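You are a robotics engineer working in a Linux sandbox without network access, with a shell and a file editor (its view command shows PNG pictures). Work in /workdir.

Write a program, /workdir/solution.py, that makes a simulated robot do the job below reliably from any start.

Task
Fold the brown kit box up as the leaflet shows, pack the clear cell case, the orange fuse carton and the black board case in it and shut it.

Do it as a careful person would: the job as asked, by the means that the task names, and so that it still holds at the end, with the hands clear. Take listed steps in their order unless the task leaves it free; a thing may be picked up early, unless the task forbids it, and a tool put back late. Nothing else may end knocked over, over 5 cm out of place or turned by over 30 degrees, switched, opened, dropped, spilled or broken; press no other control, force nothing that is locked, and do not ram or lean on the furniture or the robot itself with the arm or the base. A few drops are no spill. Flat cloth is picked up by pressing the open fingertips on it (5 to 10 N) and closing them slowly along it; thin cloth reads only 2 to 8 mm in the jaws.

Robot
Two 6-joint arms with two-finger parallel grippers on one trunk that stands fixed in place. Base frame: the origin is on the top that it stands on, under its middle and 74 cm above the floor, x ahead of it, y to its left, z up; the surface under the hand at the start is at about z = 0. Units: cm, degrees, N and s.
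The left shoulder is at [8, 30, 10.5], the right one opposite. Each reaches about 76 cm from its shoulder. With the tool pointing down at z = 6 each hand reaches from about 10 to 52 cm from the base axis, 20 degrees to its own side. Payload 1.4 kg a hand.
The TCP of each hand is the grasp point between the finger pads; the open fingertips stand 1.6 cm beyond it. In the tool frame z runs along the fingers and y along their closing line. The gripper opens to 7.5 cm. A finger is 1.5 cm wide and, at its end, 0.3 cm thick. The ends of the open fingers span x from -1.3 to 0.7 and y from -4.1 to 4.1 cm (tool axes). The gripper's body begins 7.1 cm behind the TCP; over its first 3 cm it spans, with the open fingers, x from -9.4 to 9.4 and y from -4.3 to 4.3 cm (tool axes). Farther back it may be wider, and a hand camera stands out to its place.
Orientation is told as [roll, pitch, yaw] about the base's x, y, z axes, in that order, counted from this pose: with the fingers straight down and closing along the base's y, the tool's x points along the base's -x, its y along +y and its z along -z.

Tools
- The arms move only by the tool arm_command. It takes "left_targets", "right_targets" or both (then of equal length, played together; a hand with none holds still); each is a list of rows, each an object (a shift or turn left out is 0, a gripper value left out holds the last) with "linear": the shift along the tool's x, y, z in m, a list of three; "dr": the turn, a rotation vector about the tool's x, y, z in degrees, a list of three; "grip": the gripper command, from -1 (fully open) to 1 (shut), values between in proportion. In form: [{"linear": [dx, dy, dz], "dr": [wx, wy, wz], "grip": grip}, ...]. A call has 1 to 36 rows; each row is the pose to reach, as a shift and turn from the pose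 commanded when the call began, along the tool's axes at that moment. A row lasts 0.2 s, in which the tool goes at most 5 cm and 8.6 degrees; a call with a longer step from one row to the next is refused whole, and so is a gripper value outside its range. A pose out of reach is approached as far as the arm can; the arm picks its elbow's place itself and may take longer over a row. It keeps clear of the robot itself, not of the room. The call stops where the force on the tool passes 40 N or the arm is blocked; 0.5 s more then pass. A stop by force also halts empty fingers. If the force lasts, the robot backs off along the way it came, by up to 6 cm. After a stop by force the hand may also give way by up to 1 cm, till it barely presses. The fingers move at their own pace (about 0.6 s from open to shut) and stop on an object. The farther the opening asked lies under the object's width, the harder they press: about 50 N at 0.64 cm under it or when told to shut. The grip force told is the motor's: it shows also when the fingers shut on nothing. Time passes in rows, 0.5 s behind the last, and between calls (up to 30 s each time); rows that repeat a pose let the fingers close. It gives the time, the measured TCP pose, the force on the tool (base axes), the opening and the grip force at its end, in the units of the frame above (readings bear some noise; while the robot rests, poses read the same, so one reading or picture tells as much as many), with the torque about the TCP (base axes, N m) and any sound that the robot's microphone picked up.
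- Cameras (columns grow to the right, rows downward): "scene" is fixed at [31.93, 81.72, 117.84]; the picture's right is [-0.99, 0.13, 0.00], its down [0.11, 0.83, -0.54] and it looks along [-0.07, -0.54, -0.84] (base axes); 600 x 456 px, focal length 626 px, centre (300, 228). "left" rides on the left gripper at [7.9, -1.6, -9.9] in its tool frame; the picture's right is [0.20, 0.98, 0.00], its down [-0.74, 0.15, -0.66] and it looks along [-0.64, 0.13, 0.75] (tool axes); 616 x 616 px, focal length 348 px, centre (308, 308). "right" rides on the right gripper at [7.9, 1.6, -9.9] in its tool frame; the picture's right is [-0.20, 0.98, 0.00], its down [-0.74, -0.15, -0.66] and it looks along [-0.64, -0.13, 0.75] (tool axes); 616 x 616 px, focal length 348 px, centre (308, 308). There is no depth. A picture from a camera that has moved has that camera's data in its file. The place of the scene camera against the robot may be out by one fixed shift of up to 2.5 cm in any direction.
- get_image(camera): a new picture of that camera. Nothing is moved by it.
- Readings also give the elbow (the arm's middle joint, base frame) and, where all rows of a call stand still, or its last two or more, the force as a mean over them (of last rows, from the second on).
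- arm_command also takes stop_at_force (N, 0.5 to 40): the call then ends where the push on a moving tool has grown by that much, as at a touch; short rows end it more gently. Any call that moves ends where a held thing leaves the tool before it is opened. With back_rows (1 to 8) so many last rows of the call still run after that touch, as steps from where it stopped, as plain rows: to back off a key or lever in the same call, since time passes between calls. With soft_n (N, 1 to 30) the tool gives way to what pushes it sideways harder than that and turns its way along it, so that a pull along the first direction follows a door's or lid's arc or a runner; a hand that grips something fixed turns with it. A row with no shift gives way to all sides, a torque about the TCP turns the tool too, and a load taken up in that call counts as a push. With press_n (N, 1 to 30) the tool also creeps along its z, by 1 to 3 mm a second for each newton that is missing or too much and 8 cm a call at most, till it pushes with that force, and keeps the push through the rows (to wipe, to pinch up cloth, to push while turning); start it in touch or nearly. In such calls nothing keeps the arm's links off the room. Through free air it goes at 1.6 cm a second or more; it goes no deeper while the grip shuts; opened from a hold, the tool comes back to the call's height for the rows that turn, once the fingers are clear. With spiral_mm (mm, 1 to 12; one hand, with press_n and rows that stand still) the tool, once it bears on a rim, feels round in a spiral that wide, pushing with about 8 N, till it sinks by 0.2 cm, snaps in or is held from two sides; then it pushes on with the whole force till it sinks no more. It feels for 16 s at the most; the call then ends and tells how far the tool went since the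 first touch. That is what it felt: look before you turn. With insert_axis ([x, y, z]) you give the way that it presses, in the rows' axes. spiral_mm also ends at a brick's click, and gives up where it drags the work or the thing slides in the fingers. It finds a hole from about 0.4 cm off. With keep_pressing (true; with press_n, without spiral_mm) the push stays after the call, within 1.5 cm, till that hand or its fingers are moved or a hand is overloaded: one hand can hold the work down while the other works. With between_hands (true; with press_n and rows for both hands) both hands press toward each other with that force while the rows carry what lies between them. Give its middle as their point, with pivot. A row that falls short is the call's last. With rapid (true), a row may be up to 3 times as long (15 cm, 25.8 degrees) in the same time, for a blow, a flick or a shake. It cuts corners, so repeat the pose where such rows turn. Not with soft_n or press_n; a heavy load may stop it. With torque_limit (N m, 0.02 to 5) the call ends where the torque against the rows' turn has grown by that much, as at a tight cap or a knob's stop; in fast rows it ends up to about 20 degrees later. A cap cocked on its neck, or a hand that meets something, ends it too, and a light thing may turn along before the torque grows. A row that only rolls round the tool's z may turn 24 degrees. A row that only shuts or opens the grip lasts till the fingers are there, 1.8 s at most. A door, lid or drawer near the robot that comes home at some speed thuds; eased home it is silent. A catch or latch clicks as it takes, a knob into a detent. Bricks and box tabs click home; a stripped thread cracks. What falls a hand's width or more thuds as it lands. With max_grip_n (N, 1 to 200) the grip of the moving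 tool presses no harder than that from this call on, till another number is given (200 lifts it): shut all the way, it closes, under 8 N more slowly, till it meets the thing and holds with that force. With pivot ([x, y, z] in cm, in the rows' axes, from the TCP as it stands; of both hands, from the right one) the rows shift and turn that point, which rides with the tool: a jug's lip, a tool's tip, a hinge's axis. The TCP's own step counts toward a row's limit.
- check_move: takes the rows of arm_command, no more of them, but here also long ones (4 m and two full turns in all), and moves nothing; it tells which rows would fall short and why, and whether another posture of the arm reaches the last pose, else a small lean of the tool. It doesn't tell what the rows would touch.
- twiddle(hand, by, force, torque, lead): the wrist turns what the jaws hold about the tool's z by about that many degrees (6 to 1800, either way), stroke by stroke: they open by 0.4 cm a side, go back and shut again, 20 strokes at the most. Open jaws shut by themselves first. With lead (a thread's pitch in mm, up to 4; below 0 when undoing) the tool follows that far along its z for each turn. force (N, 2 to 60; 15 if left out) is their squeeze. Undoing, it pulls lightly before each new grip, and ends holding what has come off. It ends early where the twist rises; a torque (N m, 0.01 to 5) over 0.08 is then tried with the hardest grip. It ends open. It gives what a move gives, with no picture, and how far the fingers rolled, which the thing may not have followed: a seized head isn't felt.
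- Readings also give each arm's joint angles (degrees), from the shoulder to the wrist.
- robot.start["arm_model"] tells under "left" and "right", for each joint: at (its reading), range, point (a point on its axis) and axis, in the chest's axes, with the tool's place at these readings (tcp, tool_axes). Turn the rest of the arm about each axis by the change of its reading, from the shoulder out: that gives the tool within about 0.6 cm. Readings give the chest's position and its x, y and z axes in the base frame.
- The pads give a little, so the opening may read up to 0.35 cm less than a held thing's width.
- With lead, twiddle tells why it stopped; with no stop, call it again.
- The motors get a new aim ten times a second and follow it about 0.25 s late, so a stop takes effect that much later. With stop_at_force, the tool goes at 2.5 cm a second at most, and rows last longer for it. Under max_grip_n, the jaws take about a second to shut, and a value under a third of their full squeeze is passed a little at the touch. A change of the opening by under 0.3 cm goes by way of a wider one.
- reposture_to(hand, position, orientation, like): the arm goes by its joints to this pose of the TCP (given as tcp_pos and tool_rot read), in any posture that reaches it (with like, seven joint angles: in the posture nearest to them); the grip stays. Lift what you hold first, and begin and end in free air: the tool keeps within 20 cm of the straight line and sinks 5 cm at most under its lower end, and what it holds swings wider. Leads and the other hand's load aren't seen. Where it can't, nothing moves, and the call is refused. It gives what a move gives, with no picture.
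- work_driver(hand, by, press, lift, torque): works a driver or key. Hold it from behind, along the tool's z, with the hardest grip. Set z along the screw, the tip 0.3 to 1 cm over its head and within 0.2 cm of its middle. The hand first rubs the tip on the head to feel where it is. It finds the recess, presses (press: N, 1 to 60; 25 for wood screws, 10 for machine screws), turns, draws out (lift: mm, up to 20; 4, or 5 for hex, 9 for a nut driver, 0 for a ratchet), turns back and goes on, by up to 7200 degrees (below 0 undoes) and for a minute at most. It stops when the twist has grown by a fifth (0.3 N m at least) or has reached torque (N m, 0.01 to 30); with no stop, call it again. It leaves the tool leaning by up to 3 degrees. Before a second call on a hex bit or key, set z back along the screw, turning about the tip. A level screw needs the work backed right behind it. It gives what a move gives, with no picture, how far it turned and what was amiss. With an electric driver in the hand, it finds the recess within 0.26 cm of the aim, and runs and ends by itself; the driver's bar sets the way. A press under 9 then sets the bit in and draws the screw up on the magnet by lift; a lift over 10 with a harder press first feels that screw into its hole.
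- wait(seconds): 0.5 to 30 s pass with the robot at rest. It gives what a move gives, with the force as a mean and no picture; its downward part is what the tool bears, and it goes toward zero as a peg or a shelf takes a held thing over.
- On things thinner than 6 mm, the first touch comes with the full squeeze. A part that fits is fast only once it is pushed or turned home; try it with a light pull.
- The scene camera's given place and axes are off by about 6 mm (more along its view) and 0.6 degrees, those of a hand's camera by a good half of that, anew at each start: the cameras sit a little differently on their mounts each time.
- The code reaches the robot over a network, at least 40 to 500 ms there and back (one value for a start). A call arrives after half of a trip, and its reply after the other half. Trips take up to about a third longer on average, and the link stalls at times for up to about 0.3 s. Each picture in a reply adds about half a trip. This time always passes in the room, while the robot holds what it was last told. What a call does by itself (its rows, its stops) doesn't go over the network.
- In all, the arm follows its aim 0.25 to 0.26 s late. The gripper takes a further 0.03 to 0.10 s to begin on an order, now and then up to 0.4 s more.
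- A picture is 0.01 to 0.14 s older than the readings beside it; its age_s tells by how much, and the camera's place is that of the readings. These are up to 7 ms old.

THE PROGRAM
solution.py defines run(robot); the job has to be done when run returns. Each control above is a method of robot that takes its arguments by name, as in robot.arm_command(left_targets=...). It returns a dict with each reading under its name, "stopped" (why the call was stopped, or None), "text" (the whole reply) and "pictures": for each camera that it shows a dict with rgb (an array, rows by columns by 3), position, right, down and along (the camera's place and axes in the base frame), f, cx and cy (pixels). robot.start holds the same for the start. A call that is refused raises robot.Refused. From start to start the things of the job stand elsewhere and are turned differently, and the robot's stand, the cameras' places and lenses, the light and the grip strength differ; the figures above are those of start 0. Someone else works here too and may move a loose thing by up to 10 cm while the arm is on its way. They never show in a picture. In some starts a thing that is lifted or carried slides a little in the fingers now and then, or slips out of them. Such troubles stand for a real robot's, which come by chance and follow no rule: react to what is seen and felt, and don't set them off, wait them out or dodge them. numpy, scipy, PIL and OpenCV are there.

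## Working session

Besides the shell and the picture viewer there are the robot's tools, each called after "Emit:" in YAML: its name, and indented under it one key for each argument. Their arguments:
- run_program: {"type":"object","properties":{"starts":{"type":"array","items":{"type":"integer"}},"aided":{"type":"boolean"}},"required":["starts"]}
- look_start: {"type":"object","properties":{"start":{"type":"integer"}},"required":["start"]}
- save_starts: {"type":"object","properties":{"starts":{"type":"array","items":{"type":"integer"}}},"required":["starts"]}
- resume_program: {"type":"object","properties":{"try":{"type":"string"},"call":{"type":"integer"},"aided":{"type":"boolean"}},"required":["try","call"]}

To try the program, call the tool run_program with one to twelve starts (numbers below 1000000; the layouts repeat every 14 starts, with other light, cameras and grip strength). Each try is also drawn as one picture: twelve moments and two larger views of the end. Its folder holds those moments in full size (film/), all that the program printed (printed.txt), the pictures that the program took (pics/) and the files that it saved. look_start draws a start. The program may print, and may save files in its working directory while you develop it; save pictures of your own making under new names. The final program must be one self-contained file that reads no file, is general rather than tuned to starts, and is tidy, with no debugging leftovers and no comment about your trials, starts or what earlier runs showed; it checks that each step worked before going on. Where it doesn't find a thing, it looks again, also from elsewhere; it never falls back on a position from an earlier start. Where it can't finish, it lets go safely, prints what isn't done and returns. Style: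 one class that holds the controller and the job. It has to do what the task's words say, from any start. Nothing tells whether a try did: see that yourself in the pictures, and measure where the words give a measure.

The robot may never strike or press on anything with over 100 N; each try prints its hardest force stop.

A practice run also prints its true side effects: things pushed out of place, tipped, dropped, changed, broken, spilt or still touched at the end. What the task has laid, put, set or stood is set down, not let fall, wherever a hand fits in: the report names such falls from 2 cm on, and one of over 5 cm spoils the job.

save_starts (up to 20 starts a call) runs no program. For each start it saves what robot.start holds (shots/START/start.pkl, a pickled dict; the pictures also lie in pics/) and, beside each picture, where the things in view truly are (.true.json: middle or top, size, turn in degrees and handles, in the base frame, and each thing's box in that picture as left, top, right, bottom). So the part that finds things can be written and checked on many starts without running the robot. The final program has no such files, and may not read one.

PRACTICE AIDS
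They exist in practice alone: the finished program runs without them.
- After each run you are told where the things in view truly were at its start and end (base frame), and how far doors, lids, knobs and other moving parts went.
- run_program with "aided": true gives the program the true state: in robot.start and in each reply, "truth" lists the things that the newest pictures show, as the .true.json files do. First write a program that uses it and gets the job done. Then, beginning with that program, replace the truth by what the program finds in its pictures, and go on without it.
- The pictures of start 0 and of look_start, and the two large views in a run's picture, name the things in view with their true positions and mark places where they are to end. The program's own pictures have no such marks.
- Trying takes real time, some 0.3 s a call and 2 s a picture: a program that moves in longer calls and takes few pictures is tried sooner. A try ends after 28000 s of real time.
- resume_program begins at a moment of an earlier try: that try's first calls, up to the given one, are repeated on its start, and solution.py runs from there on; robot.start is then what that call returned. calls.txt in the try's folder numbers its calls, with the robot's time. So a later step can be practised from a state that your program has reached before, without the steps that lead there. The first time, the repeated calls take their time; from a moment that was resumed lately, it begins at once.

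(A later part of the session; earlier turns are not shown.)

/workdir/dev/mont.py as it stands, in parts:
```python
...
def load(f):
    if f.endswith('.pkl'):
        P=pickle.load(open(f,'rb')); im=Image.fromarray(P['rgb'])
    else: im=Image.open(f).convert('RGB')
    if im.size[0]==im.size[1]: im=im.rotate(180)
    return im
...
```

```bash
cd /workdir; cat src/30_eyes.py; sed -n '/def carry_plan/,$p' src/40_shift.py
```

```text
    # ------------------------------------------------------------ looking
    def eye(self, view, state=None):
        """The true place of a picture's camera."""
        state = self.state if state is None else state
        errors, shake = state[SLOTS[view.camera]], state[SLOTS['shake']]
        origin, axes = view.mount.origin + errors[-3:], spin(errors[-6:-3]) @ view.mount.axes
        if view.camera in HANDS:
            tcp, R = self.tool(view.camera, view.q, errors)
            origin, axes = tcp + R @ origin, R @ axes
        return Eye(origin + shake[3:], spin(shake[:3]) @ axes, view.mount.lens)

    def eye_rates(self, view, eye):
        """How the camera turns and shifts with each value of the state."""
        rates = np.zeros((6, len(self.state)))
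        rates[:, SLOTS['shake']] = np.eye(6)
        rates[:, SLOTS[view.camera]] = error_rates(view.camera, view.q, eye.origin) if view.camera in HANDS else np.eye(6)
        return rates

    def believe(self, state, doubt):
        """Takes over a corrected state."""
        self.state[:], self.doubt = state, doubt
        self.state[SLOTS['shake']] = self.doubt[SLOTS['shake']] = self.doubt[:, SLOTS['shake']] = 0
        self.doubt = loosened(self.doubt, SLOTS['shake'], UNSURE[SLOTS['shake']])
        for hand, aim in self.aim.items():
            self.aim[hand] = self.way_at(hand, self.wanted[hand], aim.width)._replace(force=aim.force, finger=aim.finger)

    def snap(self, camera, picture=None):
        """Takes a picture and sorts its pixels."""
        if picture is None:
            if camera in HANDS:
                self.pause(.5)
            picture = self.robot.get_image(camera=camera)['pictures'][camera]
        mount = Eye(vec(*picture['position']), np.array([picture[axis] for axis in ('right', 'down', 'along')]).T,
                    vec(picture['f'], picture['cx'] - .5, picture['cy'] - .5))
        view = View(camera, None, None, mount, colours_of(np.asarray(picture['rgb'])), None)
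        if camera in HANDS:
            q = self.read_angles(camera)
            tcp, R = (field[5] for field in links(camera, q))
            view = view._replace(q=q, width=self.readings[camera + '_gripper_width'],
                                 mount=Eye(R.T @ (mount.origin - tcp), R.T @ mount.axes, mount.lens))
            self.last_views[camera] = view
            if view.width > 3 and self.readings[camera + '_gripper_force'] < 3:
                self.see_fingertips(view)
        shown = self.robot_in(view) == 0
        tints = self.tints.setdefault(camera, [])
        tints.append(table_colour(view.colours[shown]))
        tint, count = tints[-1]
        if count < 20000:
            tint = max(tints, key=lambda known: known[1])[0]
        colours = view.colours - tint.astype(np.float32)
        return view._replace(colours=colours, sorts=sorts_of(colours) * shown)

    def on_tool(self, view):
        errors = self.errors[view.camera]
        return view.mount._replace(origin=view.mount.origin + errors[-3:], axes=spin(errors[-6:-3]) @ view.mount.axes)

    def see_fingertips(self, view):
        """Corrects a hand camera's place on its tool by where it sees the fingertips."""
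        mount = self.on_tool(view)
        for finger in (1, -1):
            corner, pixel = fingertip(view, finger)
            if pixel is not None:
                shifts, rates = pixel_rates(mount, np.array([corner] * 2), np.eye(2)), np.zeros((2, len(self.state)))
                rates[:, SLOTS[view.camera]][:, -6:] = -np.c_[turn_rates(shifts, corner, mount.origin), shifts]
                miss = pixel - project(self.on_tool(view), corner)[0]
                if miss @ np.linalg.solve(rates @ self.doubt @ rates.T + 4 * np.eye(2), miss) < 12:
                    change, doubt = corrected(self.doubt, rates, miss, np.full(2, 2.))
                    self.believe(self.state + change, doubt)

    def robot_in(self, view):
        """Marks the pixels that the robot may hide."""
        eye, image, spheres = self.eye(view), np.zeros(view.colours.shape[:2], np.uint8), [TRUNK]
        for hand in HANDS:
            q, width = (view.q, view.width) if hand == view.camera else (self.read_angles(hand), self.aim[hand].width)
            arm = np.c_[balls(hand, q + self.errors[hand][:6], width), BALLS[:, 4] * .9]
            spheres.append(arm[:6] if hand == view.camera else arm)
            if hand == view.camera:
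                cover(image, self.on_tool(view), [PALM] + [(FINGER + width / 2 * Y) * vec(1, s, 1) for s in (1, -1)])
        spheres = np.vstack(spheres)
        for pixel, depth, radius in zip(*project(eye, spheres[:, :3]), spheres[:, 3]):
            if depth > 1.5 * radius:
                cv2.circle(image, tuple(map(int, pixel)), int(radius * eye.lens[0] / depth), 1, -1)
        return image

    # ------------------------------------------------------------ the box in a picture
    def outline_rates(self, view, eye, outline, pose, folds):
        """How the points of an outline go outward with each value of the state."""
        shifts = pixel_rates(eye, outline.points, outline.normals)
        rates = -np.c_[turn_rates(shifts, outline.points, eye.origin), shifts] @ self.eye_rates(view, eye)
        rates[:, SLOTS['pose']] = np.c_[shifts[:, :2], turn_rates(shifts, outline.points, frame_of(pose)[1])[:, 2]]
        frames = panel_frames(pose, folds)
        for k, name in enumerate(CREASES):
            (R, t), panel = frames[name], PANELS[name]
            turns = turn_rates(shifts, outline.points, R @ panel.hinge + t) @ R @ np.cross(panel.outward, Z)
            rates[:, SLOTS['folds'].start + k] = turns * np.isin(outline.panels, CARRIED[name])
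        return rates

    def fit_box(self, view, start, doubt):
        """Draws the box's outline on to the edges in a picture, and with it all else that is unsure."""
        change, after, reach = 0 * start, doubt, 70
        for _ in range(9):
            eye, box = self.eye(view, start + change), box_in(start + change)
            outline = outline_of(eye, view.sorts.shape, *box)
            if len(outline.points) < 8:
                return Fit(start, doubt, 0, 0)
            rates, noises = self.outline_rates(view, eye, outline, *box), blur_of(eye, outline)
            limits = np.minimum(3 * np.sqrt(np.sum(rates @ doubt * rates, 1)), reach) + 2 * noises + 1
            offsets = edge_offsets(view, outline, int(limits.max())) - .2 - .04 * eye.lens[0] / outline.depths
            near = np.abs(offsets) < limits
            rates, noises, misses = rates[near], noises[near], offsets[near] + rates[near] @ change
            for _ in range(4):
                scale = np.maximum(noises, limits[near] / 6)
                spreads = scale * np.hypot(1, (misses - rates @ change) / scale / 1.5) * np.sqrt(1 + len(misses) / 25)
                change, after = corrected(doubt, rates, misses, spreads)
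            if reach < 1:
                break
            reach = min(reach, limits.max()) * .55 - 1
        margin = outline.normals * (3 + .15 * eye.lens[0] / outline.depths)[:, None]
        inside, outside = (pick(view.sorts, outline.pixels + s * margin) for s in (-1, 1))
        return Fit(start + change, after, np.sum((inside == BROWN) & (outside == TABLE)),
                   np.sum((inside == outside) & np.isin(inside, (BROWN, TABLE))))

    def fit_guesses(self, view, pose, spread_, guesses):
        """The best fit near a pose, with the folds as they are believed to be or as in one of some guesses."""
        fits = []
        for folds in ({}, *guesses):
            start = self.state.copy()
            start[SLOTS['pose']], start[fold_slots(folds)] = pose, list(folds.values())
            fit = self.fit_box(view, start, loosened(self.doubt, SLOTS['pose'], spread_))
            fits.append((fit.right - fit.wrong - 6 * bool(folds), fit))
        return max(fits, key=lambda rated: rated[0])[1]

    def accept(self, view, fit):
        self.believe(fit.state, fit.doubt)
        if view.camera == 'scene':
            self.doubt = loosened(self.doubt, SLOTS['pose'], vec(.3, .3, .6))

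    def see_box(self, view, guesses=()):
        """Corrects the box by a picture. Tells whether it lies about where it was believed to; None if too little shows."""
        fit = self.fit_guesses(view, self.pose, vec(.05, .05, .1), guesses)
        if fit.wrong > .2 * fit.right + 3:
            moved = self.fit_guesses(view, self.pose, LOOSE, guesses)
            fit = moved if moved.right - moved.wrong > fit.right - fit.wrong + 15 else fit
        if fit.right >= 15 and fit.wrong < .5 * fit.right:
            self.accept(view, fit)
            return True
        return None if fit.wrong < 15 else False

    def search_box(self, view, middle, spans, guesses=()):
        """Searches a picture for the box, with its card's middle within some spans round a pose; tells whether it was found."""
        points = box_points((0, 0, 0), self.folds)[::3]
        offset, image = points[:, 0].mean(), cv2.blur(evidence(view, BROWN), (5, 5))
        poses = matches([(self.eye(view), image)], points - offset * X, np.ones(len(points)), middle, spans, (1.5, 1.5, 7.5), 4)
        fit = max((self.fit_guesses(view, pose - offset * heading(pose[2]), LOOSE, guesses) for pose in poses),
                  key=lambda f: f.right - f.wrong)
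        found = fit.right >= 40 and fit.wrong < .2 * fit.right
        if found:
            self.accept(view, fit)
        return found

    def discover_box(self, view, guesses=()):
        """The same in the whole picture."""
        brown = cv2.blur((self.on_ground(view) == BROWN).astype(np.float32), (22, 22)) * (GROUND[..., 0] < 48)
        return self.search_box(view, GROUND.reshape(-1, 3)[brown.argmax()], (10.5, 10.5, 180), guesses)

    def on_ground(self, view, solids=()):
        """The sorts of a picture's pixels, laid out on the table's plane, but for what some solids hide."""
        eye = self.eye(view)
        pixels, depths = project(eye, GROUND)
        sorts = view.sorts * (1 - cover(np.zeros_like(view.sorts), eye, solids))
        return pick(sorts, pixels) * (depths > 4) * (np.linalg.norm(GROUND - eye.origin, axis=-1) < 2.8 * eye.origin[2])

    # ------------------------------------------------------------ the table and what stands on it
    def remember(self, view):
        """Keeps a picture for the map of the table, with the box's card counted as table."""
        near = cv2.dilate(cover(np.zeros_like(view.sorts), self.eye(view), slabs(self.pose, self.folds)), np.ones((21, 21)))
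        self.views.append(view._replace(colours=None, sorts=np.where(near & (view.sorts == BROWN), TABLE, view.sorts)))

    def find_leaflet(self):
        """The pose of the leaflet's foot, or None."""
        points, weights = leaflet_marks()
        sights = [(self.eye(view), evidence(view, [PAPER, BROWN]) + (view.sorts == BROWN)) for view in self.views]

        def votes(pose):
            R, t = frame_of(pose)
            return np.clip(sum(pick(image, project(eye, points @ R.T + t)[0]) for eye, image in sights), -2, 2) * weights

        poses = matches(sights, points[::3], weights[::3], (46, 0, -90), (20, 40, 64), (2, 2.5, 8), 8)
        pose = max((climb(lambda p: np.minimum(votes(p), 4 * votes(p)).sum(), pose, vec(1.5, 1.5, 4), 4) for pose in poses),
                   key=lambda found: found[0])[1]
        return pose if min(np.mean(votes(pose)[weights == s] > 0) for s in (1, -1)) > .35 else None

    def map_table(self):
        """Finds the table, the leaflet, the wall behind it and whatever else stands along that wall."""
        pose = self.find_leaflet()
        if pose is None:
            return False
        R, foot = frame_of(pose)
        solid = np.array(list(product((-.55, .55), (-.05, 1.05), (0, 1.05)))) * LEAFLET @ R.T + foot
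        seen = np.array([self.on_ground(view, [solid]) for view in self.views])
        parts = ndimage.label(ndimage.binary_opening((seen == TABLE).any(0), iterations=2))[0]
        free = (parts > 0) & (np.bincount(parts.ravel())[parts] > 200) & ((GROUND - foot) @ R[:, 1] < LEAFLET[1] + 6)
        taken = (seen != HIDDEN).any(0) & ~free
        inside = cv2.fillConvexPoly(np.zeros(free.shape, np.uint8), cv2.convexHull(cv2.findNonZero(free.astype(np.uint8))), 1)
        self.table = ndimage.distance_transform_edt(inside) - ndimage.distance_transform_edt(1 - inside)
        edge = GROUND[free & (self.table < 3) & ndimage.binary_dilation(taken)]

        def straight(yaw):
            return sum(np.sum(np.histogram(edge @ heading(a), np.arange(-120, 120, 1.5))[0] ** 2) for a in (yaw, yaw + 90))

        yaw = max(pose[2] + np.arange(-14, 15), key=straight)
        along, back = heading(yaw), heading(yaw + 90)
        depth = max(np.percentile((GROUND[free] - foot) @ back, 99.8), LEAFLET[1])
        self.blocks = [block(foot + R[:, 1] * LEAFLET[1] / 2, pose[2], LEAFLET, LEAFLET_SLOPE),
                       block(foot + back * (depth + 50), yaw, (300, 100, 100))]
        spots = np.arange(-60., 61)
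        taken = np.mean([self.cell(taken, foot + spots[:, None] * along + d * back) for d in range(3, 11)], 0) > .6
        for run in ndimage.find_objects(ndimage.label(ndimage.binary_opening(taken, iterations=4))[0]):
            self.blocks.append(block(foot + spots[run].mean() * along + 8 * back, yaw, (np.ptp(spots[run]) + 4, 26, 13)))
        return True

    @staticmethod
    def cell(grid, points):
        """The values of a map of the table at some points."""
        return pick(grid, (points - GROUND[0, 0])[..., 1::-1])

    def ground_room(self, points, overhang=0.):
        """How far points are from the fixed things and from standing out too far over the table's edge."""
        gap = self.cell(self.table + 99, points) - 99 + overhang
        for normals, offsets in self.blocks:
            gap = np.minimum(gap, (points @ normals.T - offsets).max(-1))
        return gap

    def see_item(self, name, view, floor=0.):
        """The pose of a thing in a picture and the share of it that shows there; a share of 0 where it doesn't."""
        item, eye, best = ITEMS[name], self.eye(view), (0., None)
        solid = np.array(list(product((-.5, .5), (-.5, .5), (0, 1)))) * item.seen + floor * Z
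        weights, own = evidence(view, item.sort, .4), view.sorts == item.sort
        weights[(view.sorts == BROWN) & ndimage.binary_dilation(own, iterations=3)] = .4
        parts, count = ndimage.label(cv2.morphologyEx(own.astype(np.uint8), cv2.MORPH_CLOSE, np.ones((5, 5))))
        sizes = np.bincount(parts[own], minlength=count + 1)
        for part in np.argsort(-sizes)[:4]:
            if not part or sizes[part] < 25:
                continue
            middle = np.argwhere(parts == part).mean(0)[::-1]
            place = cast(eye, middle[None], solid[-1, 2])[0]
            scale = eye.lens[0] / project(eye, place)[1]
            if sizes[part] < 4 * scale ** 2 or self.ground_room(place * vec(1, 1, 0), -2) < -1:
                continue
            low, high = np.maximum(middle - 8 * scale, 0).astype(int), (middle + 8 * scale).astype(int)
            window, near = np.s_[low[1]:high[1], low[0]:high[0]], eye._replace(lens=eye.lens - np.r_[0, low])

            def covered(pose):
                R, t = frame_of(pose)
                return cover(np.zeros(weights[window].shape, np.uint8), near, [solid @ R.T + t])

            def score(pose):
                return np.vdot(covered(pose), weights[window])

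            start = max((vec(place[0], place[1], yaw) for yaw in range(0, 180, 15)), key=score)
            total, pose = climb(score, start, vec(.8, .8, 8), 5)
            R, t = frame_of(pose)
            area = cv2.contourArea(cv2.convexHull(project(eye, solid @ R.T + t)[0].astype(np.float32)))
            best = max(best, (total / area / item.share, pose), key=lambda b: b[0])
        return best

    def carry_plan(self, name, goal, box_pose, tries=90):
        """The lowest way of taking a thing to a goal, or None."""
        start, points = self.items[name], self.obstacles(name, box_pose)
        tall, shape = points[points[:, 2] > 4.6], item_points(name, (0, 0, 0))
        choices, random, best = self.carry_choices(name, goal, box_pose), np.random.default_rng(0), None
        for attempt in range(tries * bool(choices)):
            room, hand, grip, end = choices[random.integers(min(len(choices), 1 + attempt // 3))]
            stops = round_the_base(hand, start, end, (23, 18, 28)[attempt % 3])
            poses = glide([start, *stops + random.normal(size=3) * min(attempt, 20) * vec(.35, .35, 1), end], 2, 8)
            low = np.interp(self.table_room(shape * vec(1, 1, 0), poses, points * vec(1, 1, 0), 9), (3, 7), (5, 2))
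            levels, free = np.array([low, 0 * low + 11, 0 * low + 17.5]), []
            for heights, middle in zip(levels, (4, 8.5, 15)):
                gap = self.table_room(shape + middle * Z, poses, tall)
                arm = self.rate(hand, eased(riding(grip, poses), heights[:, None] * Z), tall)[0]
                free.append((gap > min(.8, gap[[0, -1]].min() - .2)) & (arm > min(.5, room - .2)))
                if free[0].all():
                    return Carry(room, hand, grip, poses, low)
            taken = ndimage.maximum_filter1d(np.argmax(free, 0), 5), np.arange(len(poses))
            if np.array(free)[taken].all() and (best is None or levels[taken].sum() < best.heights.sum() - 20):
                best = Carry(room, hand, grip, poses, levels[taken])
        return best

    def in_box(self, pose):
        """A pose in the box frame."""
        R, t = frame_of(self.pose)
        return R.T @ (pose * vec(1, 1, 0) - t) + wrap(2 * (pose[2] - self.pose[2])) / 2 * Z

    def lies_in_box(self, name):
        return (np.abs(self.in_box(self.items[name])[:2]) < (6.4, 9.15)).all()

    def opening(self, name):
        """How wide the jaws may open round a thing where it lies."""
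        return ITEMS[name].size[1] + 1.2 if self.lies_in_box(name) else OPEN

    def confirm_item(self, name, hand):
        """Corrects a thing's place from where a hand is, and tells by how much."""
        before = self.items[name]
        share, pose = self.see_item(name, self.snap(hand), CARD * self.lies_in_box(name))
        if share < .35:
            del self.items[name]
            raise Trouble(f'the {name} is not where it was')
        self.items[name] = vec(pose[0], pose[1], before[2] + wrap(2 * (pose[2] - before[2])) / 2)
        return distance(self.items[name], before)

    def holds_item(self, name, hand):
        return abs(self.readings[hand + '_gripper_width'] + .15 - ITEMS[name].size[1]) < .7

    def carry(self, name, goal, into_box=False):
        """Picks a thing up, sets it down at a goal (one in the box frame, if it is to go into the box) and looks at it there."""
        def at(pose, height, width):
            return placed([grip._replace(tip=grip.tip + height * Z, width=width)], pose)[0]

        def goal_now():
            R, t = frame_of(self.pose)
            return R @ goal + t + self.pose[2] * Z if into_box else goal

        def set_down(pose, floor, width):
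            self.move({hand: [at(pose, floor + 1, 0)] * 2})
            self.move({hand: [at(pose, floor, 0)]}, .3)
            self.move({hand: [at(pose, floor, width)] * 2 + [at(pose, 5.5, width)]})
            self.items[name] = pose

        for _ in range(4):
            plan = self.carry_plan(name, goal_now(), self.pose)
            if plan is None:
                raise Trouble(f'no hand can carry the {name}')
            _, hand, grip, poses, heights = plan
            self.calibrate(hand)
            self.make_way(hand, eased(riding(grip, poses), heights[:, None] * Z))
            width = self.opening(name)
            self.travel(hand, at(self.items[name], 5.5, width))
            if self.confirm_item(name, hand) < 3:
                break
        poses[0], planned = self.items.pop(name), goal_now()
        self.move({hand: [at(poses[0], height, width) for height in (5, 1, .4, 0)]})
        self.move({hand: [at(poses[0], 0, 0)] * 2}, max_grip_n=25)
        if not self.holds_item(name, hand):
            raise Trouble(f'the jaws have not got the {name}')
        ways = [at(pose, height, 0) for pose, height in zip(poses, heights)]
        self.move({hand: ways}, 2.5)
        if not self.holds_item(name, hand):
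            raise Trouble(f'the {name} has slipped from the jaws')
        if into_box and (self.see_box(self.snap(hand)) is False or distance(goal_now(), planned) > 2.5):
            self.move({hand: ways[::-1]}, 2.5)
            set_down(poses[0], 0, width)
            raise Trouble('the box is not where it was')
        end = goal_now()
        end[2] = poses[-1, 2] + wrap(2 * (end[2] - poses[-1, 2])) / 2
        self.move({hand: [at(end, heights[-1], 0), at(end, min(heights[-1], 5), 0)]})
        set_down(end, CARD * into_box, ITEMS[name].size[1] + (.8 if into_box else 3))
        self.move({hand: [at(end, 5.5, OPEN)] * 2})
        self.confirm_item(name, hand)

    def drag_plan(self, name):
        """The hand, its way of pressing on a thing and the poses that take that to where it is easier to grip, or None."""
        start, shape = self.items[name], item_points(name, (0, 0, 0))
        taken = np.vstack([self.obstacles(name), box_points(self.pose, self.folds)]) * vec(1, 1, 0)
        presses, needed = holds([0 * Z], 5, height=ITEMS[name].size[2]), min(self.table_room(shape, start[None], taken)[0] - .3, 1)

        def ease(pose):
            return np.mean([np.sort(self.grip_rooms(name, pose + turn * Z, self.pose, OPEN).max(0))[-8:].clip(-2) for turn in (-12, 12)])

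        ways = [glide([start, start + far * heading(azimuth)]) for far in (5, 9, 14) for azimuth in range(0, 360, 24)]
        ways = [(ease(poses[-1]) - len(poses) / 50, poses) for poses in ways if self.table_room(shape, poses, taken).min() > needed]
        for _, poses in sorted(ways, key=lambda way: -way[0]):
            rooms = np.min([[self.rate(hand, all_placed(rows, pose), self.obstacles(name))[0] for hand in HANDS]
                            for rows in (presses, eased(presses, HOVER)) for pose in poses[[0, len(poses) // 2, -1]]], 0)
            if rooms.max() > .3:
                h, k = np.unravel_index((np.minimum(rooms, 2) - 1.5 * presses.axes[:, 2, 2]).argmax(), rooms.shape)
                return HANDS[h], chosen(presses, k), poses
        return None

    def drag(self, name):
        """Draws a thing that no grip can take away over the table, by the fingertips on its top."""
        plan = self.drag_plan(name)
        if plan is None:
            raise Trouble(f'the {name} is out of reach')
        hand, press, poses = plan
        self.calibrate(hand)
        self.make_way(hand, riding(press, poses))
        self.travel(hand, placed([eased(press, HOVER)], poses[0])[0])
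        if self.confirm_item(name, hand) < 2:
            poses += np.linspace(1, 0, len(poses))[:, None] * (self.items.pop(name) - poses[0])
            self.move({hand: placed([eased(press, Z), eased(press), press], poses[0])}, .4)
            self.move({hand: dragging([placed([press], pose)[0] for pose in poses], poses[-1] - poses[0])}, .8)
            self.rise(hand, 6)
            self.items[name] = poses[-1]
            self.confirm_item(name, hand)

    def in_the_way(self, name):
        return np.linalg.norm((self.items[name] - BENCH * vec(1, self.mirror, 0))[:2]) < BENCH_RADIUS

    def parking(self, name):
        """A place out of the box's way to which a thing can be carried, or None."""
        spots = GROUND[::2, ::2].reshape(-1, 3)
        taken = np.vstack([self.obstacles(name), box_points(self.pose, self.folds)[::3]]) * vec(1, 1, 0)
        room = self.table_room(Z[None], spots, taken)
        away = np.linalg.norm(spots - BENCH * vec(1, self.mirror, 0), axis=1) - BENCH_RADIUS
        from_base = spots - vec(6, 0, 0) - 30 * np.sign(spots[:, 1:2]) * Y
        radius = np.linalg.norm(from_base, axis=1)
        scores = np.minimum(away, 12) + np.minimum(room, 11) + 6 * (spots[:, 1] * self.mirror > 0) - np.abs(radius - 32) / 4
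        scores[(away < 3) | (spots[:, 0] < 10) | (room < 7) | (radius < 17) | (radius > 48)] = -np.inf
        for _ in range(25):
            k = scores.argmax()
            if np.isinf(scores[k]):
                break
            goal = spots[k] + np.degrees(np.arctan2(from_base[k, 1], from_base[k, 0])) * Z
            plan = self.carry_plan(name, goal, self.pose, 30)
            if plan and plan.room > .6:
                return goal
            scores[np.linalg.norm(spots - spots[k], axis=1) < 5] = -np.inf
        return None
```

```bash
cd /workdir; ls runs/077_start0/pics | sed -n '280,300p' | tr '\n' ' '; ls runs/077_start0/pics | wc -l; cat dev/load.py; cat dev/mont.py; python - <<'E'
import pickle
r=pickle.load(open('/workdir/runs/077_start0/records.pkl','rb'))
print([(x['n'],x['pic'],x['camera']) for x in r if 800<x['n']<835])
E
cat src/06_pictures.py | sed -n 1,140p
```

```text
794_scene.png 797_left.json 797_left.png 800_left.json 800_left.png 805_left.json 805_left.png 812_left.json 812_left.png 813_scene.json 813_scene.png 817_left.json 817_left.png 822_left.json 822_left.png 829_left.json 829_left.png 830_scene.json 830_scene.png 834_left.json 834_left.png 392
import glob,pickle,json,time,sys,os
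for _f in [None]:
    _src=''.join(open(f).read() for f in sorted(glob.glob('/workdir/src/*.py')))
    exec(compile(_src,'/workdir/build.py','exec')); open('/workdir/build.py','w').write(_src)
np.set_printoptions(precision=2,suppress=True,linewidth=170)
class Fake:
    def __init__(s,k): s.start=pickle.load(open(f'/workdir/shots/{k}/start.pkl','rb'))
def truths(k):
    T={}
    for f in glob.glob(f'/workdir/shots/{k}/pics/*.true.json'):
        J=json.load(open(f))
        for t in (J if isinstance(J,list) else J['things']): T[t['name']]=t
    return T
def blocks_of(T):
    B=[]
    if 'leaflet' in T: t=T['leaflet']; B.append(block(t['centre'],t['yaw'],t['size'],22))
    if 'parts bin' in T: t=T['parts bin']; B.append(block(t['centre'],t['yaw'],t['size']))
    return B
def short(n): return ''.join(w[0] for w in n.split()).upper() if ' ' in n else n
def ckpt(run,step):
    g=BoxPacker(Fake(0)); d=pickle.load(open(max(glob.glob((f'/tmp/dry/{run}' if isinstance(run,int) else f'/workdir/runs/{run}')+f'/ckpt{step:02d}_*'),key=os.path.getmtime),'rb')); g.state[:]=d.pop('state'); d.pop('last'); g.__dict__.update(d); g.readings=dict(g.readings)
    g.aim={h:g.way_at(h,g.wanted[h],0.) for h in HANDS}; return g
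import sys,pickle,numpy as np
from PIL import Image
def load(f):
    if f.endswith('.pkl'):
        P=pickle.load(open(f,'rb')); im=Image.fromarray(P['rgb'])
    else: im=Image.open(f).convert('RGB')
    if im.size[0]==im.size[1]: im=im.rotate(180)
    return im
if __name__=='__main__':
    out=sys.argv[1]; cols=int(sys.argv[2]); sc=float(sys.argv[3]); ims=[load(f) for f in sys.argv[4:]]
    ims=[i.resize((int(i.size[0]*sc),int(i.size[1]*sc)),Image.LANCZOS) for i in ims]
    w=max(i.size[0] for i in ims); h=max(i.size[1] for i in ims)
    W=Image.new('RGB',(w*cols,h*((len(ims)+cols-1)//cols)))
    for k,i in enumerate(ims): W.paste(i,(w*(k%cols),h*(k//cols)))
    W.save(out)
[(802, 138, 'left'), (807, 139, 'right'), (819, 140, 'scene'), (822, 141, 'left'), (825, 142, 'left'), (828, 143, 'left'), (829, 144, 'scene'), (833, 145, 'right')]


# ---------------------------------------------------------------- pictures
TRUNK = np.array([(0, 0, 2, 5.8), (0, 0, 7, 5), *((-.37 * (z - 7), 0, z, 3) for z in range(10, 54, 2)),
                  *((-17, 0, z, 3.5) for z in range(54, 68, 3)), *((-14, y, 66, 6) for y in (-5, 0, 5))])
FINGER = np.array([(x, y, 1.8) for x in (.9, -.7) for y in (-.2, .45)] +
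                  [(x, y, z) for x, z in ((1, -3.9), (1, -7), (-6.5, -4)) for y in (-.25, 2.5)])
PALM = np.array(list(product((-9, .4), (-7, 7), (-6.3, -9))))
GROUND = np.stack(np.meshgrid(np.arange(-35., 85), np.arange(-75., 85), 0., indexing='ij'), -1)[:, :, 0]      # one point a cm

# A camera's place; origin and axes (right, down, along) are in the base frame, and lens is (f, cx, cy).
Eye = namedtuple('Eye', 'origin axes lens')
# A picture: its camera, that arm's joint angles and opening, the camera's told place (on the tool, for a hand),
# its colours and their sorts.
View = namedtuple('View', 'camera q width mount colours sorts')


def project(eye, points):
    """Pixels and depths of points."""
    local = (points - eye.origin) @ eye.axes
    depth = np.maximum(local[..., 2], .5)
    return local[..., :2] / depth[..., None] * eye.lens[0] + eye.lens[1:], depth


def cast(eye, pixels, height):
    """The points at some height that are seen at pixels."""
    rays = np.c_[(pixels - eye.lens[1:]) / eye.lens[0], np.ones(len(pixels))] @ eye.axes.T
    return eye.origin + rays * ((eye.origin[2] - height) / np.maximum(-rays[:, 2], .05))[:, None]


def pick(image, pixels):
    """The values of an image at pixels; 0 outside of it."""
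    column, row = np.moveaxis(np.floor(pixels + .5).astype(int), -1, 0)
    inside = (column >= 0) & (column < image.shape[1]) & (row >= 0) & (row < image.shape[0])
    return image[row * inside, column * inside] * inside


def cover(image, eye, solids):
    """Marks the pixels that some convex solids cover."""
    for corners in solids:
        pixels = np.clip(project(eye, corners)[0], -4000, 4000)
        cv2.fillConvexPoly(image, cv2.convexHull(np.round(pixels * 8).astype(np.int32)), 1, shift=3)
    return image


def colours_of(rgb):
    """Warmth, greenness and lightness, as logarithms."""
    red, green, blue = cv2.split(np.log(cv2.GaussianBlur(rgb.astype(np.float32), (0, 0), .7) + 4))
    return cv2.merge([red - blue, green - (red + blue) / 2, (red + green + blue) / 3])


def table_colour(colours):
    """The colour of the bluest big area among some pixels, and how many pixels have it."""
    colours = colours[colours[:, 2] > 4.1]
    counts, limits = np.histogram(colours[:, 0], 80, (-.95, -.15))
    counts = ndimage.gaussian_filter1d(counts.astype(float), 2)
    peaks = np.flatnonzero((counts == ndimage.maximum_filter1d(counts, 9)) & (counts > 400))
    if not len(peaks):
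        return vec(-.42, 0, 4.9), 0
    chosen = colours[np.abs(colours[:, 0] - limits[peaks[0]]) < .05]
    return np.median(chosen, 0), len(chosen)


def sorts_of(colours):
    """What each pixel shows, from its colour as against the table's."""
    warmth, green, light = cv2.split(colours)
    sorts = np.full(warmth.shape, OTHER_SORT, np.uint8)
    sorts[(warmth < .14) & (np.abs(green) < .08) & (light > -.6)] = TABLE
    sorts[(warmth > .2) & (warmth < .6) & (light > .1)] = PAPER
    sorts[(warmth > .5) & (warmth < 1.25) & (light > -1.1)] = BROWN
    sorts[(green > .17) & (green > .55 * warmth) & (light > -.8)] = GREEN
    sorts[(warmth > 1.3) & (light > -1)] = ORANGE
    sorts[(warmth > .95) & (green > .22) & (light > -1)] = YELLOW
    return sorts


def fingertip(view, finger):
    """The front corner of a finger's end in the tool's axes, and the pixel at which it is seen (or None)."""
    corner = vec(.62, finger * (view.width / 2 + .14), 1.52)
    (column, row), inside = project(view.mount, np.array([corner, corner + vec(-.9, .1 * finger, -2.2)]))[0].astype(int)
    origin = np.array([column - 45, row - 25])
    light = np.exp(view.colours[origin[1]:row + 75, origin[0]:column + 45, 2])
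    inside = tuple((inside - origin)[::-1])
    dark, bright = np.percentile(light[30:], 10), np.median(light[:15])
    parts = ndimage.label(light < (dark + bright) / 2)[0]
    rows, columns = np.nonzero(parts == parts[inside])
    if bright < 1.7 * dark or not parts[inside] or rows.min() < 3 or np.ptp(columns[rows < rows.min() + 8]) > 16:
        return corner, None
    return corner, origin + vec(columns[rows < rows.min() + 3].mean(), rows.min() - .5)


def evidence(view, own, others=0.):
    """For each pixel, how much it speaks for a thing of some sorts being there."""
    weights = np.full(8, others, np.float32)
    weights[[HIDDEN, TABLE, BROWN]] = 0, -1, -1
    weights[own] = 1
    return weights[view.sorts]


def slabs(pose, folds):
    """The corners of each panel."""
    return [np.vstack([PANELS[name].outline + Z * CARD / 2, PANELS[name].outline - Z * CARD / 2]) @ R.T + t
            for name, (R, t) in panel_frames(pose, folds).items()]


def edge_marks(outline):
    """Points along the edges of a panel, and the edges' directions."""
    edges = [(a, b - a, int(np.linalg.norm(b - a) / .6)) for a, b in zip(outline, np.roll(outline, -1, 0))]
    return np.array([(a + along * (k + .5) / count, unit(along)) for a, along, count in edges for k in range(count)])


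EDGE_MARKS = {name: edge_marks(panel.outline) for name, panel in PANELS.items()}
Outline = namedtuple('Outline', 'points pixels normals depths panels')


def outline_of(eye, shape, pose, folds):
    """Where the box should show against what is behind it, with the outward direction in the picture."""
    frames = panel_frames(pose, folds)
    points, along, thick, panels = (np.concatenate(field) for field in zip(*(
        (marks[:, 0] @ R.T + t, marks[:, 1] @ R.T, np.tile(R[:, 2] * CARD / 2, (len(marks), 1)), np.full(len(marks), name))
        for name, (R, t) in frames.items() for marks in [EDGE_MARKS[name]])))
    pixels, depths = project(eye, points)
    normals = (project(eye, points + .01 * along)[0] - pixels + 1e-9)[:, ::-1] * vec(1, -1)
    normals, covered, found = unit(normals), cover(np.zeros(shape, np.uint8), eye, slabs(pose, folds)), []
    for n in (normals, -normals):
        faces = points + thick * np.sign(np.sum((project(eye, points + thick)[0] - pixels) * n, 1))[:, None]
        seen, far = project(eye, faces)[0], np.maximum(.45 * eye.lens[0] / depths, 3)[:, None]
        free = (depths > 4) & (seen > 3).all(1) & (seen < vec(*shape[::-1]) - 4).all(1)
        for k in (.6, 1, 1.5):
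            free &= pick(covered, seen + k * far * n) == 0
        found.append([field[free] for field in (faces, seen, n, depths, panels)])
    return Outline(*map(np.concatenate, zip(*found)))


def blur_of(eye, outline):
    """Pixels by which the points of an outline may be off."""
    return np.hypot(.6, .06 * eye.lens[0] / outline.depths)


def edge_offsets(view, outline, reach):
```

```bash
cd /workdir; P=runs/077_start0/pics; python dev/mont.py /tmp/m.png 2 1.0 $P/812_left.png $P/813_scene.png 2>/dev/null; ls $P | grep -E '^8[0-4][0-9].*png' | tr '\n' ' '; python dev/mont.py /tmp/m.png 2 1.0 $(ls $P/8[01][0-9]_scene.png | tail -1) $(ls $P/82*_scene.png $P/83*_scene.png| head -1); sed -n '140,204p' src/06_pictures.py
```

```text
800_left.png 805_left.png 812_left.png 813_scene.png 817_left.png 822_left.png 829_left.png 830_scene.png 834_left.png 847_left.png def edge_offsets(view, outline, reach):
    """How far out from each point of an outline the nearest edge of card against table lies; nan for none."""
    steps = np.arange(-reach - 4, reach + 5)
    lines = (outline.pixels[:, None] + outline.normals[:, None] * steps[:, None]).astype(np.float32)
    warmth, sorts = cv2.remap(view.colours, lines, None, cv2.INTER_LINEAR)[..., 0] - .38, pick(view.sorts, lines)
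    here, then = warmth[:, 3:-5], warmth[:, 4:-4]
    edges = (here > 0) & (then <= 0) & (sorts[:, :-8] == BROWN) & (sorts[:, 8:] == TABLE)
    offsets = np.where(edges, steps[3:-5] + here / np.maximum(here - then, 1e-6), np.inf)
    offsets = np.take_along_axis(offsets, np.abs(offsets).argmin(1)[:, None], 1)[:, 0]
    return np.where(np.isinf(offsets), np.nan, offsets)


def pixel_rates(eye, points, normals):
    """Pixels by which points go along some directions in the picture for each cm that they move."""
    local = (points - eye.origin) @ eye.axes
    rates = np.c_[normals, -np.sum(normals * local[:, :2], 1) / local[:, 2]] * eye.lens[0] / local[:, 2:]
    return rates @ eye.axes.T


def turn_rates(rates, points, pivot):
    """The same for each degree that they turn about the three axes through a pivot."""
    return np.radians(np.cross(points - pivot, rates))


def climb(score, start, steps, rounds):
    """The best point near a start, by ever shorter steps along the axes; gives its score too."""
    best = score(start), start
    for size in .5 ** np.arange(rounds):
        for _ in range(8):
            tried = [best[1] + sign * size * step for step in np.diag(steps) for sign in (1, -1)]
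            better = max(((score(point), point) for point in tried), key=lambda b: b[0])
            if better[0] <= best[0]:
                break
            best = better
    return best


def matches(sights, points, weights, middle, spans, steps, count=1):
    """The best few poses on a grid at which weighted points of a thing fall on evidence, given as (eye, image) pairs."""
    axes = [m + np.arange(-span, span + .01, step) for m, span, step in zip(middle, spans, steps)]
    places = np.array([(x, y, 0) for x in axes[0] for y in axes[1]])
    scores = np.array([sum(pick(image, project(eye, places[:, None] + points @ about(Z, yaw).T)[0]) @ weights
                           for eye, image in sights) for yaw in axes[2]]).ravel()
    poses, best = np.array([place + yaw * Z for yaw in axes[2] for place in places]), []
    for _ in range(count):
        best.append(poses[scores.argmax()])
        scores[np.abs(wrap(poses - best[-1]) / vec(5, 5, 25)).max(1) < 1] = -np.inf
    return best


# ---------------------------------------------------------------- the leaflet
LEAFLET, LEAFLET_SLOPE = vec(42, 19.3, 26.5), 22.


def leaflet_marks():
    """Points on the leaflet's face (weight 1) and on the table round its foot (-1), from the middle of that foot."""
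    def face(x, up):
        return x, up * sin(LEAFLET_SLOPE), up * cos(LEAFLET_SLOPE)

    across = np.linspace(-20.2, 20.2, 21)
    inside = [face(x, up) for x in across for up in (.8, 2.5, 6, 12, 20, 27)]
    inside += [face(x, up) for x in (-20.2, -19, 19, 20.2) for up in np.arange(1.5, 14, 1.5)]
    outside = [(x, -gap, 0) for x in across for gap in (.8, 2.2)]
    outside += [face(x, up) for x in (-23.2, -21.8, 21.8, 23.2) for up in np.arange(0, 9, .8)]
    return np.array(inside + outside), np.r_[np.ones(len(inside)), -np.ones(len(outside))]ls: cannot access 'runs/077_start0/pics/82*_scene.png': No such file or directory
```

View /tmp/m.png

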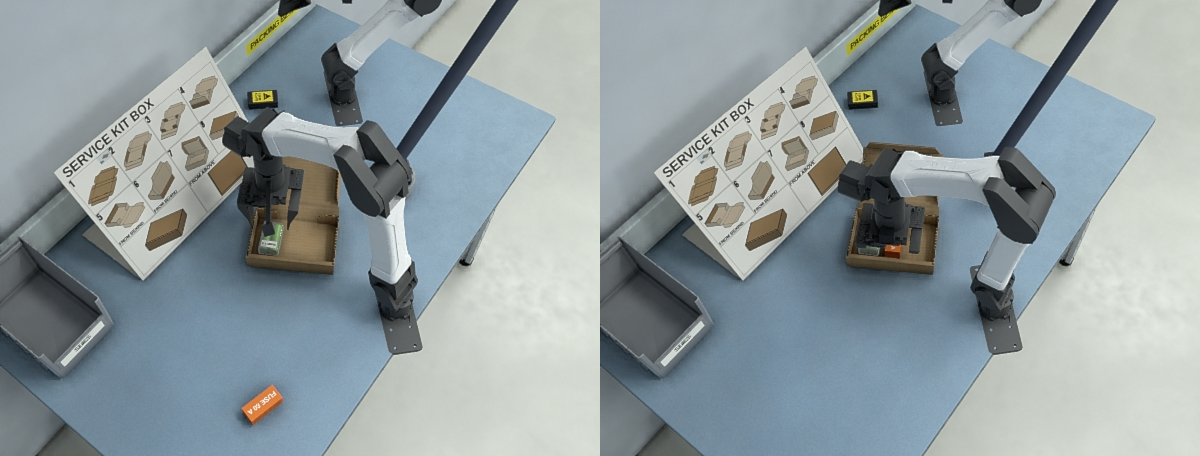

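```bash
cd /workdir; P=runs/077_start0/pics; L=($(ls $P/*.png | sort -t/ -k4 -n)); echo ${#L[@]} ${L[@]:140:10}; python dev/mont.py /tmp/m.png 3 .75 ${L[141]} ${L[142]} ${L[143]}; grep -n -i board runs/077_start0/printed.txt | head; grep -i -E 'board' runs/077_start0/log.txt | tail -3
```

```text
196 runs/077_start0/pics/858_left.png runs/077_start0/pics/863_right.png runs/077_start0/pics/876_scene.png runs/077_start0/pics/879_left.png runs/077_start0/pics/882_left.png runs/077_start0/pics/885_left.png runs/077_start0/pics/886_scene.png runs/077_start0/pics/890_right.png runs/077_start0/pics/893_right.png runs/077_start0/pics/896_right.png
2:black board case: the black board case has slipped from the jaws
3:black board case: the box is nowhere to be seen
4:black board case: the box is nowhere to be seen
5:black board case: the box is nowhere to be seen
6:black board case: the box is nowhere to be seen
7:black board case: the box is nowhere to be seen
8:black board case: the box is nowhere to be seen
9:Not done: the step "black board case" and those after it, because it did not succeed in 6 tries.
#802 t1460 CARRY black board case [ 27.1 -31.1  -2.5] [-0. -5. -0.]
#807 t1472   item board right 0.64 err [-0.3  0.1 -0.5]
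#811 t1482 LET GO Trouble('the black board case has slipped from the jaws')
```

View /tmp/m.png

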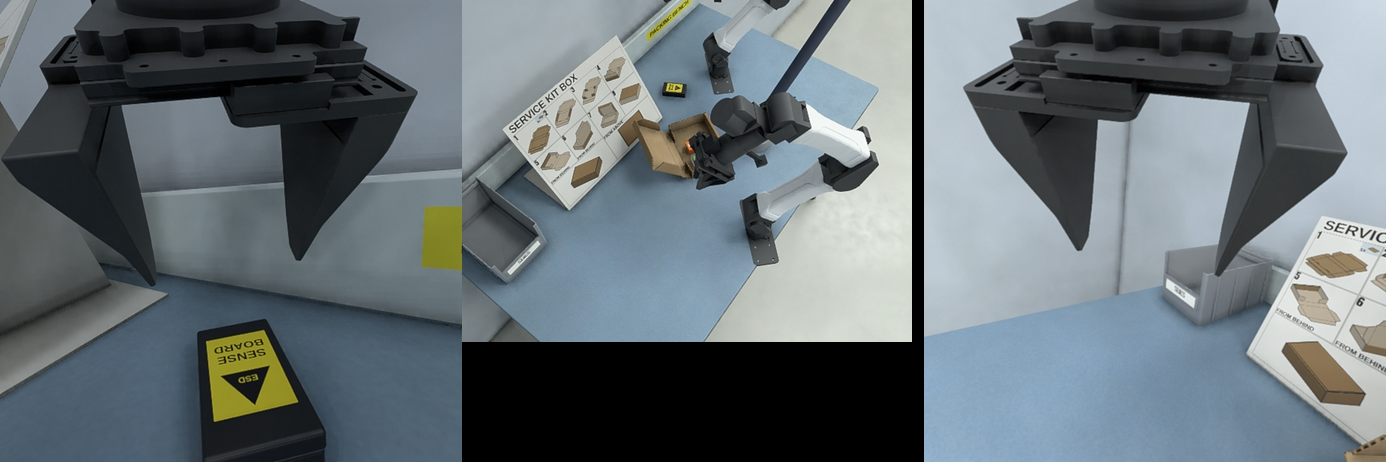

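```bash
cd /workdir
cp solution.py /tmp/solution_077.py; cat > solution.py <<'E'
import time
def run(robot):
    print('began', time.time(), robot.start['time_s'])
E
grep -E '^ *(60|61|62|63) ' runs/077_start2/calls.txt | cut -c1-80
```

```text
60 130.8 s arm_command
61 132.0 s wait
62 132.2 s get_image
63 138.1 s arm_command
```

Emit:
resume_program:
  try: "077_start2"
  call: 60

```text
start 2: the program ran to its end; ended at 131 s after 0 calls; force stops 0; side effects: none; picture: runs/078_start2/film.png
truly, at the start (base frame, cm): brown kit box middle [24.5, 33.3, 0.2], turned 157.0 degrees; clear cell case middle [32.3, 50.7, 1.2], turned -12.0 degrees; brown kit box inside top [24.4, 33.1, 0.3], turned 157.0 degrees; orange fuse carton middle [47.8, 35.0, 1.4], turned 147.0 degrees; black board case middle [0.5, 17.8, 1.1], turned -95.0 degrees; brown kit box left side middle [34.7, 28.9, 0.2], turned to 0.0 degrees (shut 90.0, open 0.0); brown kit box left front ear middle [38.1, 36.7, 0.2], turned to 0.0 degrees (shut 90.0, open 0.0); brown kit box left back ear middle [31.4, 21.3, 0.2], turned to 0.0 degrees (shut 90.0, open 0.0); brown kit box front wall middle [27.8, 41.0, 0.2], turned to -0.0 degrees (shut 90.0, open 0.0); brown kit box wall top middle [28.7, 43.1, 0.2], turned to -0.0 degrees (shut 90.0, open 0.0); brown kit box inner wall middle [29.6, 45.1, 0.2], turned to 0.0 degrees (shut 90.0, open 0.0); brown kit box back wall middle [21.2, 25.6, 0.2], turned to -0.0 degrees (shut 90.0, open 0.0); brown kit box left lid wing middle [27.3, 14.1, 0.2], turned to 0.0 degrees (shut 90.0, open 0.0); brown kit box lid middle [18.1, 18.4, 0.2], turned to -0.0 degrees (shut 90.0, open 0.0); leaflet middle [55.9, 4.2, 13.3], turned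 -139.0 degrees; brown kit box right side middle [14.3, 37.6, 0.2], turned to 0.0 degrees (shut 90.0, open 0.0)
truly, at the end (base frame, cm): brown kit box middle [24.5, 33.3, 0.2], turned 157.0 degrees; clear cell case middle [32.3, 50.7, 1.2], turned -12.0 degrees; brown kit box inside top [24.4, 33.1, 0.3], turned 157.0 degrees; orange fuse carton middle [47.8, 35.0, 1.4], turned 147.0 degrees; black board case middle [48.1, 51.2, 1.1], turned 114.0 degrees; brown kit box left front ear middle [38.1, 36.7, 0.2], turned to 0.0 degrees (shut 90.0, open 0.0); brown kit box inner wall middle [29.6, 45.1, 0.2], turned to 0.0 degrees (shut 90.0, open 0.0); brown kit box wall top middle [28.7, 43.1, 0.2], turned to -0.0 degrees (shut 90.0, open 0.0); brown kit box front wall middle [27.8, 41.0, 0.2], turned to -0.0 degrees (shut 90.0, open 0.0); brown kit box left side middle [34.7, 28.9, 0.2], turned to 0.0 degrees (shut 90.0, open 0.0); brown kit box right front ear middle [17.7, 45.4, 0.2], turned to 0.0 degrees (shut 90.0, open 0.0); brown kit box left back ear middle [31.4, 21.3, 0.2], turned to 0.0 degrees (shut 90.0, open 0.0); brown kit box right side middle [14.3, 37.6, 0.2], turned to 0.0 degrees (shut 90.0, open 0.0); brown kit box back wall middle [21.2, 25.6, 0.2], turned to -0.0 degrees (shut 90.0, open 0.0); parts bin middle [83.8, 29.3, 6.3], turned -135.0 degrees; brown kit box left lid wing middle [27.3, 14.1, 0.2], turned to 0.0 degrees (shut 90.0, open 0.0)
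truly, parts that move: brown kit box left side turns from 90 (shut) to 0 (open) degrees: 0 at the start, 0 to 0 on the way, 0 at the end; brown kit box left front ear turns from 90 (shut) to 0 (open) degrees: 0 at the start, 0 to 0 on the way, 0 at the end; brown kit box left back ear turns from 90 (shut) to 0 (open) degrees: 0 at the start, 0 to 0 on the way, 0 at the end; brown kit box front wall turns from 90 (shut) to 0 (open) degrees: -0 at the start, -0 to -0 on the way, -0 at the end; brown kit box wall top turns from 90 (shut) to 0 (open) degrees: -0 at the start, -0 to -0 on the way, -0 at the end; brown kit box inner wall turns from 90 (shut) to 0 (open) degrees: 0 at the start, 0 to 0 on the way, 0 at the end; brown kit box back wall turns from 90 (shut) to 0 (open) degrees: -0 at the start, -0 to -0 on the way, -0 at the end; brown kit box left lid wing turns from 90 (shut) to 0 (open) degrees: 0 at the start, 0 to 0 on the way, 0 at the end
began 1798006449.0260916 130.8
```

Emit:
resume_program:
  try: "077_start9"
  call: 60

```text
start 9: the program ran to its end; ended at 116 s after 0 calls; force stops 0; side effects: none; picture: runs/079_start9/film.png
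truly, at the start (base frame, cm): brown kit box middle [20.9, -14.1, 0.2], turned 139.0 degrees; clear cell case middle [0.9, -11.5, 1.2], turned 148.0 degrees; brown kit box inside top [20.8, -14.3, 0.3], turned 139.0 degrees; orange fuse carton middle [20.2, 21.5, 1.4], turned -114.0 degrees; black board case middle [10.8, -47.2, 1.1], turned 38.0 degrees; parts bin middle [53.5, 35.0, 6.3], turned -90.0 degrees; brown kit box left side middle [29.2, -21.5, 0.2], turned to 0.0 degrees (shut 90.0, open 0.0); brown kit box left front ear middle [34.8, -15.1, 0.2], turned to 0.0 degrees (shut 90.0, open 0.0); brown kit box left back ear middle [23.7, -27.7, 0.2], turned to 0.0 degrees (shut 90.0, open 0.0); leaflet middle [54.7, -15.6, 13.3], turned -85.0 degrees; brown kit box left lid wing middle [17.6, -33.2, 0.2], turned to 0.0 degrees (shut 90.0, open 0.0); brown kit box front wall middle [26.4, -7.8, 0.2], turned to -0.0 degrees (shut 90.0, open 0.0); brown kit box back wall middle [15.3, -20.4, 0.2], turned to -0.0 degrees (shut 90.0, open 0.0); brown kit box wall top middle [27.9, -6.1, 0.2], turned to -0.0 degrees (shut 90.0, open 0.0); brown kit box inner wall middle [29.4, -4.4, 0.2], turned to 0.0 degrees (shut 90.0, open 0.0); brown kit box lid middle [10.2, -26.3, 0.2], turned to -0.0 degrees (shut 90.0, open 0.0)
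truly, at the end (base frame, cm): brown kit box middle [20.9, -14.1, 0.2], turned 139.0 degrees; clear cell case middle [25.8, -56.3, 1.2], turned 36.0 degrees; brown kit box inside top [20.8, -14.3, 0.3], turned 139.0 degrees; orange fuse carton middle [20.2, 21.5, 1.4], turned -114.0 degrees; black board case middle [10.8, -47.2, 1.1], turned 38.0 degrees; brown kit box left lid wing middle [17.6, -33.2, 0.2], turned to 0.0 degrees (shut 90.0, open 0.0); brown kit box left back ear middle [23.7, -27.7, 0.2], turned to 0.0 degrees (shut 90.0, open 0.0); brown kit box lid flap middle [5.3, -31.9, 0.2], turned to 0.0 degrees (shut 90.0, open 0.0); brown kit box lid middle [10.2, -26.3, 0.2], turned to -0.0 degrees (shut 90.0, open 0.0); brown kit box left side middle [29.2, -21.5, 0.2], turned to 0.0 degrees (shut 90.0, open 0.0); brown kit box back wall middle [15.3, -20.4, 0.2], turned to -0.0 degrees (shut 90.0, open 0.0); parts bin middle [53.5, 35.0, 6.3], turned -90.0 degrees; brown kit box left front ear middle [34.8, -15.1, 0.2], turned to 0.0 degrees (shut 90.0, open 0.0); brown kit box right front ear middle [18.1, -0.4, 0.2], turned to 0.0 degrees (shut 90.0, open 0.0); brown kit box right lid wing middle [2.4, -19.8, 0.2], turned to 0.0 degrees (shut 90.0, open 0.0)
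truly, parts that move: brown kit box left side turns from 90 (shut) to 0 (open) degrees: 0 at the start, 0 to 0 on the way, 0 at the end; brown kit box left front ear turns from 90 (shut) to 0 (open) degrees: 0 at the start, 0 to 0 on the way, 0 at the end; brown kit box left back ear turns from 90 (shut) to 0 (open) degrees: 0 at the start, 0 to 0 on the way, 0 at the end; brown kit box left lid wing turns from 90 (shut) to 0 (open) degrees: 0 at the start, 0 to 0 on the way, 0 at the end; brown kit box front wall turns from 90 (shut) to 0 (open) degrees: -0 at the start, -0 to -0 on the way, -0 at the end; brown kit box back wall turns from 90 (shut) to 0 (open) degrees: -0 at the start, -0 to -0 on the way, -0 at the end; brown kit box wall top turns from 90 (shut) to 0 (open) degrees: -0 at the start, -0 to -0 on the way, -0 at the end; brown kit box inner wall turns from 90 (shut) to 0 (open) degrees: 0 at the start, 0 to 0 on the way, 0 at the end
began 1798006631.851631 115.8
```

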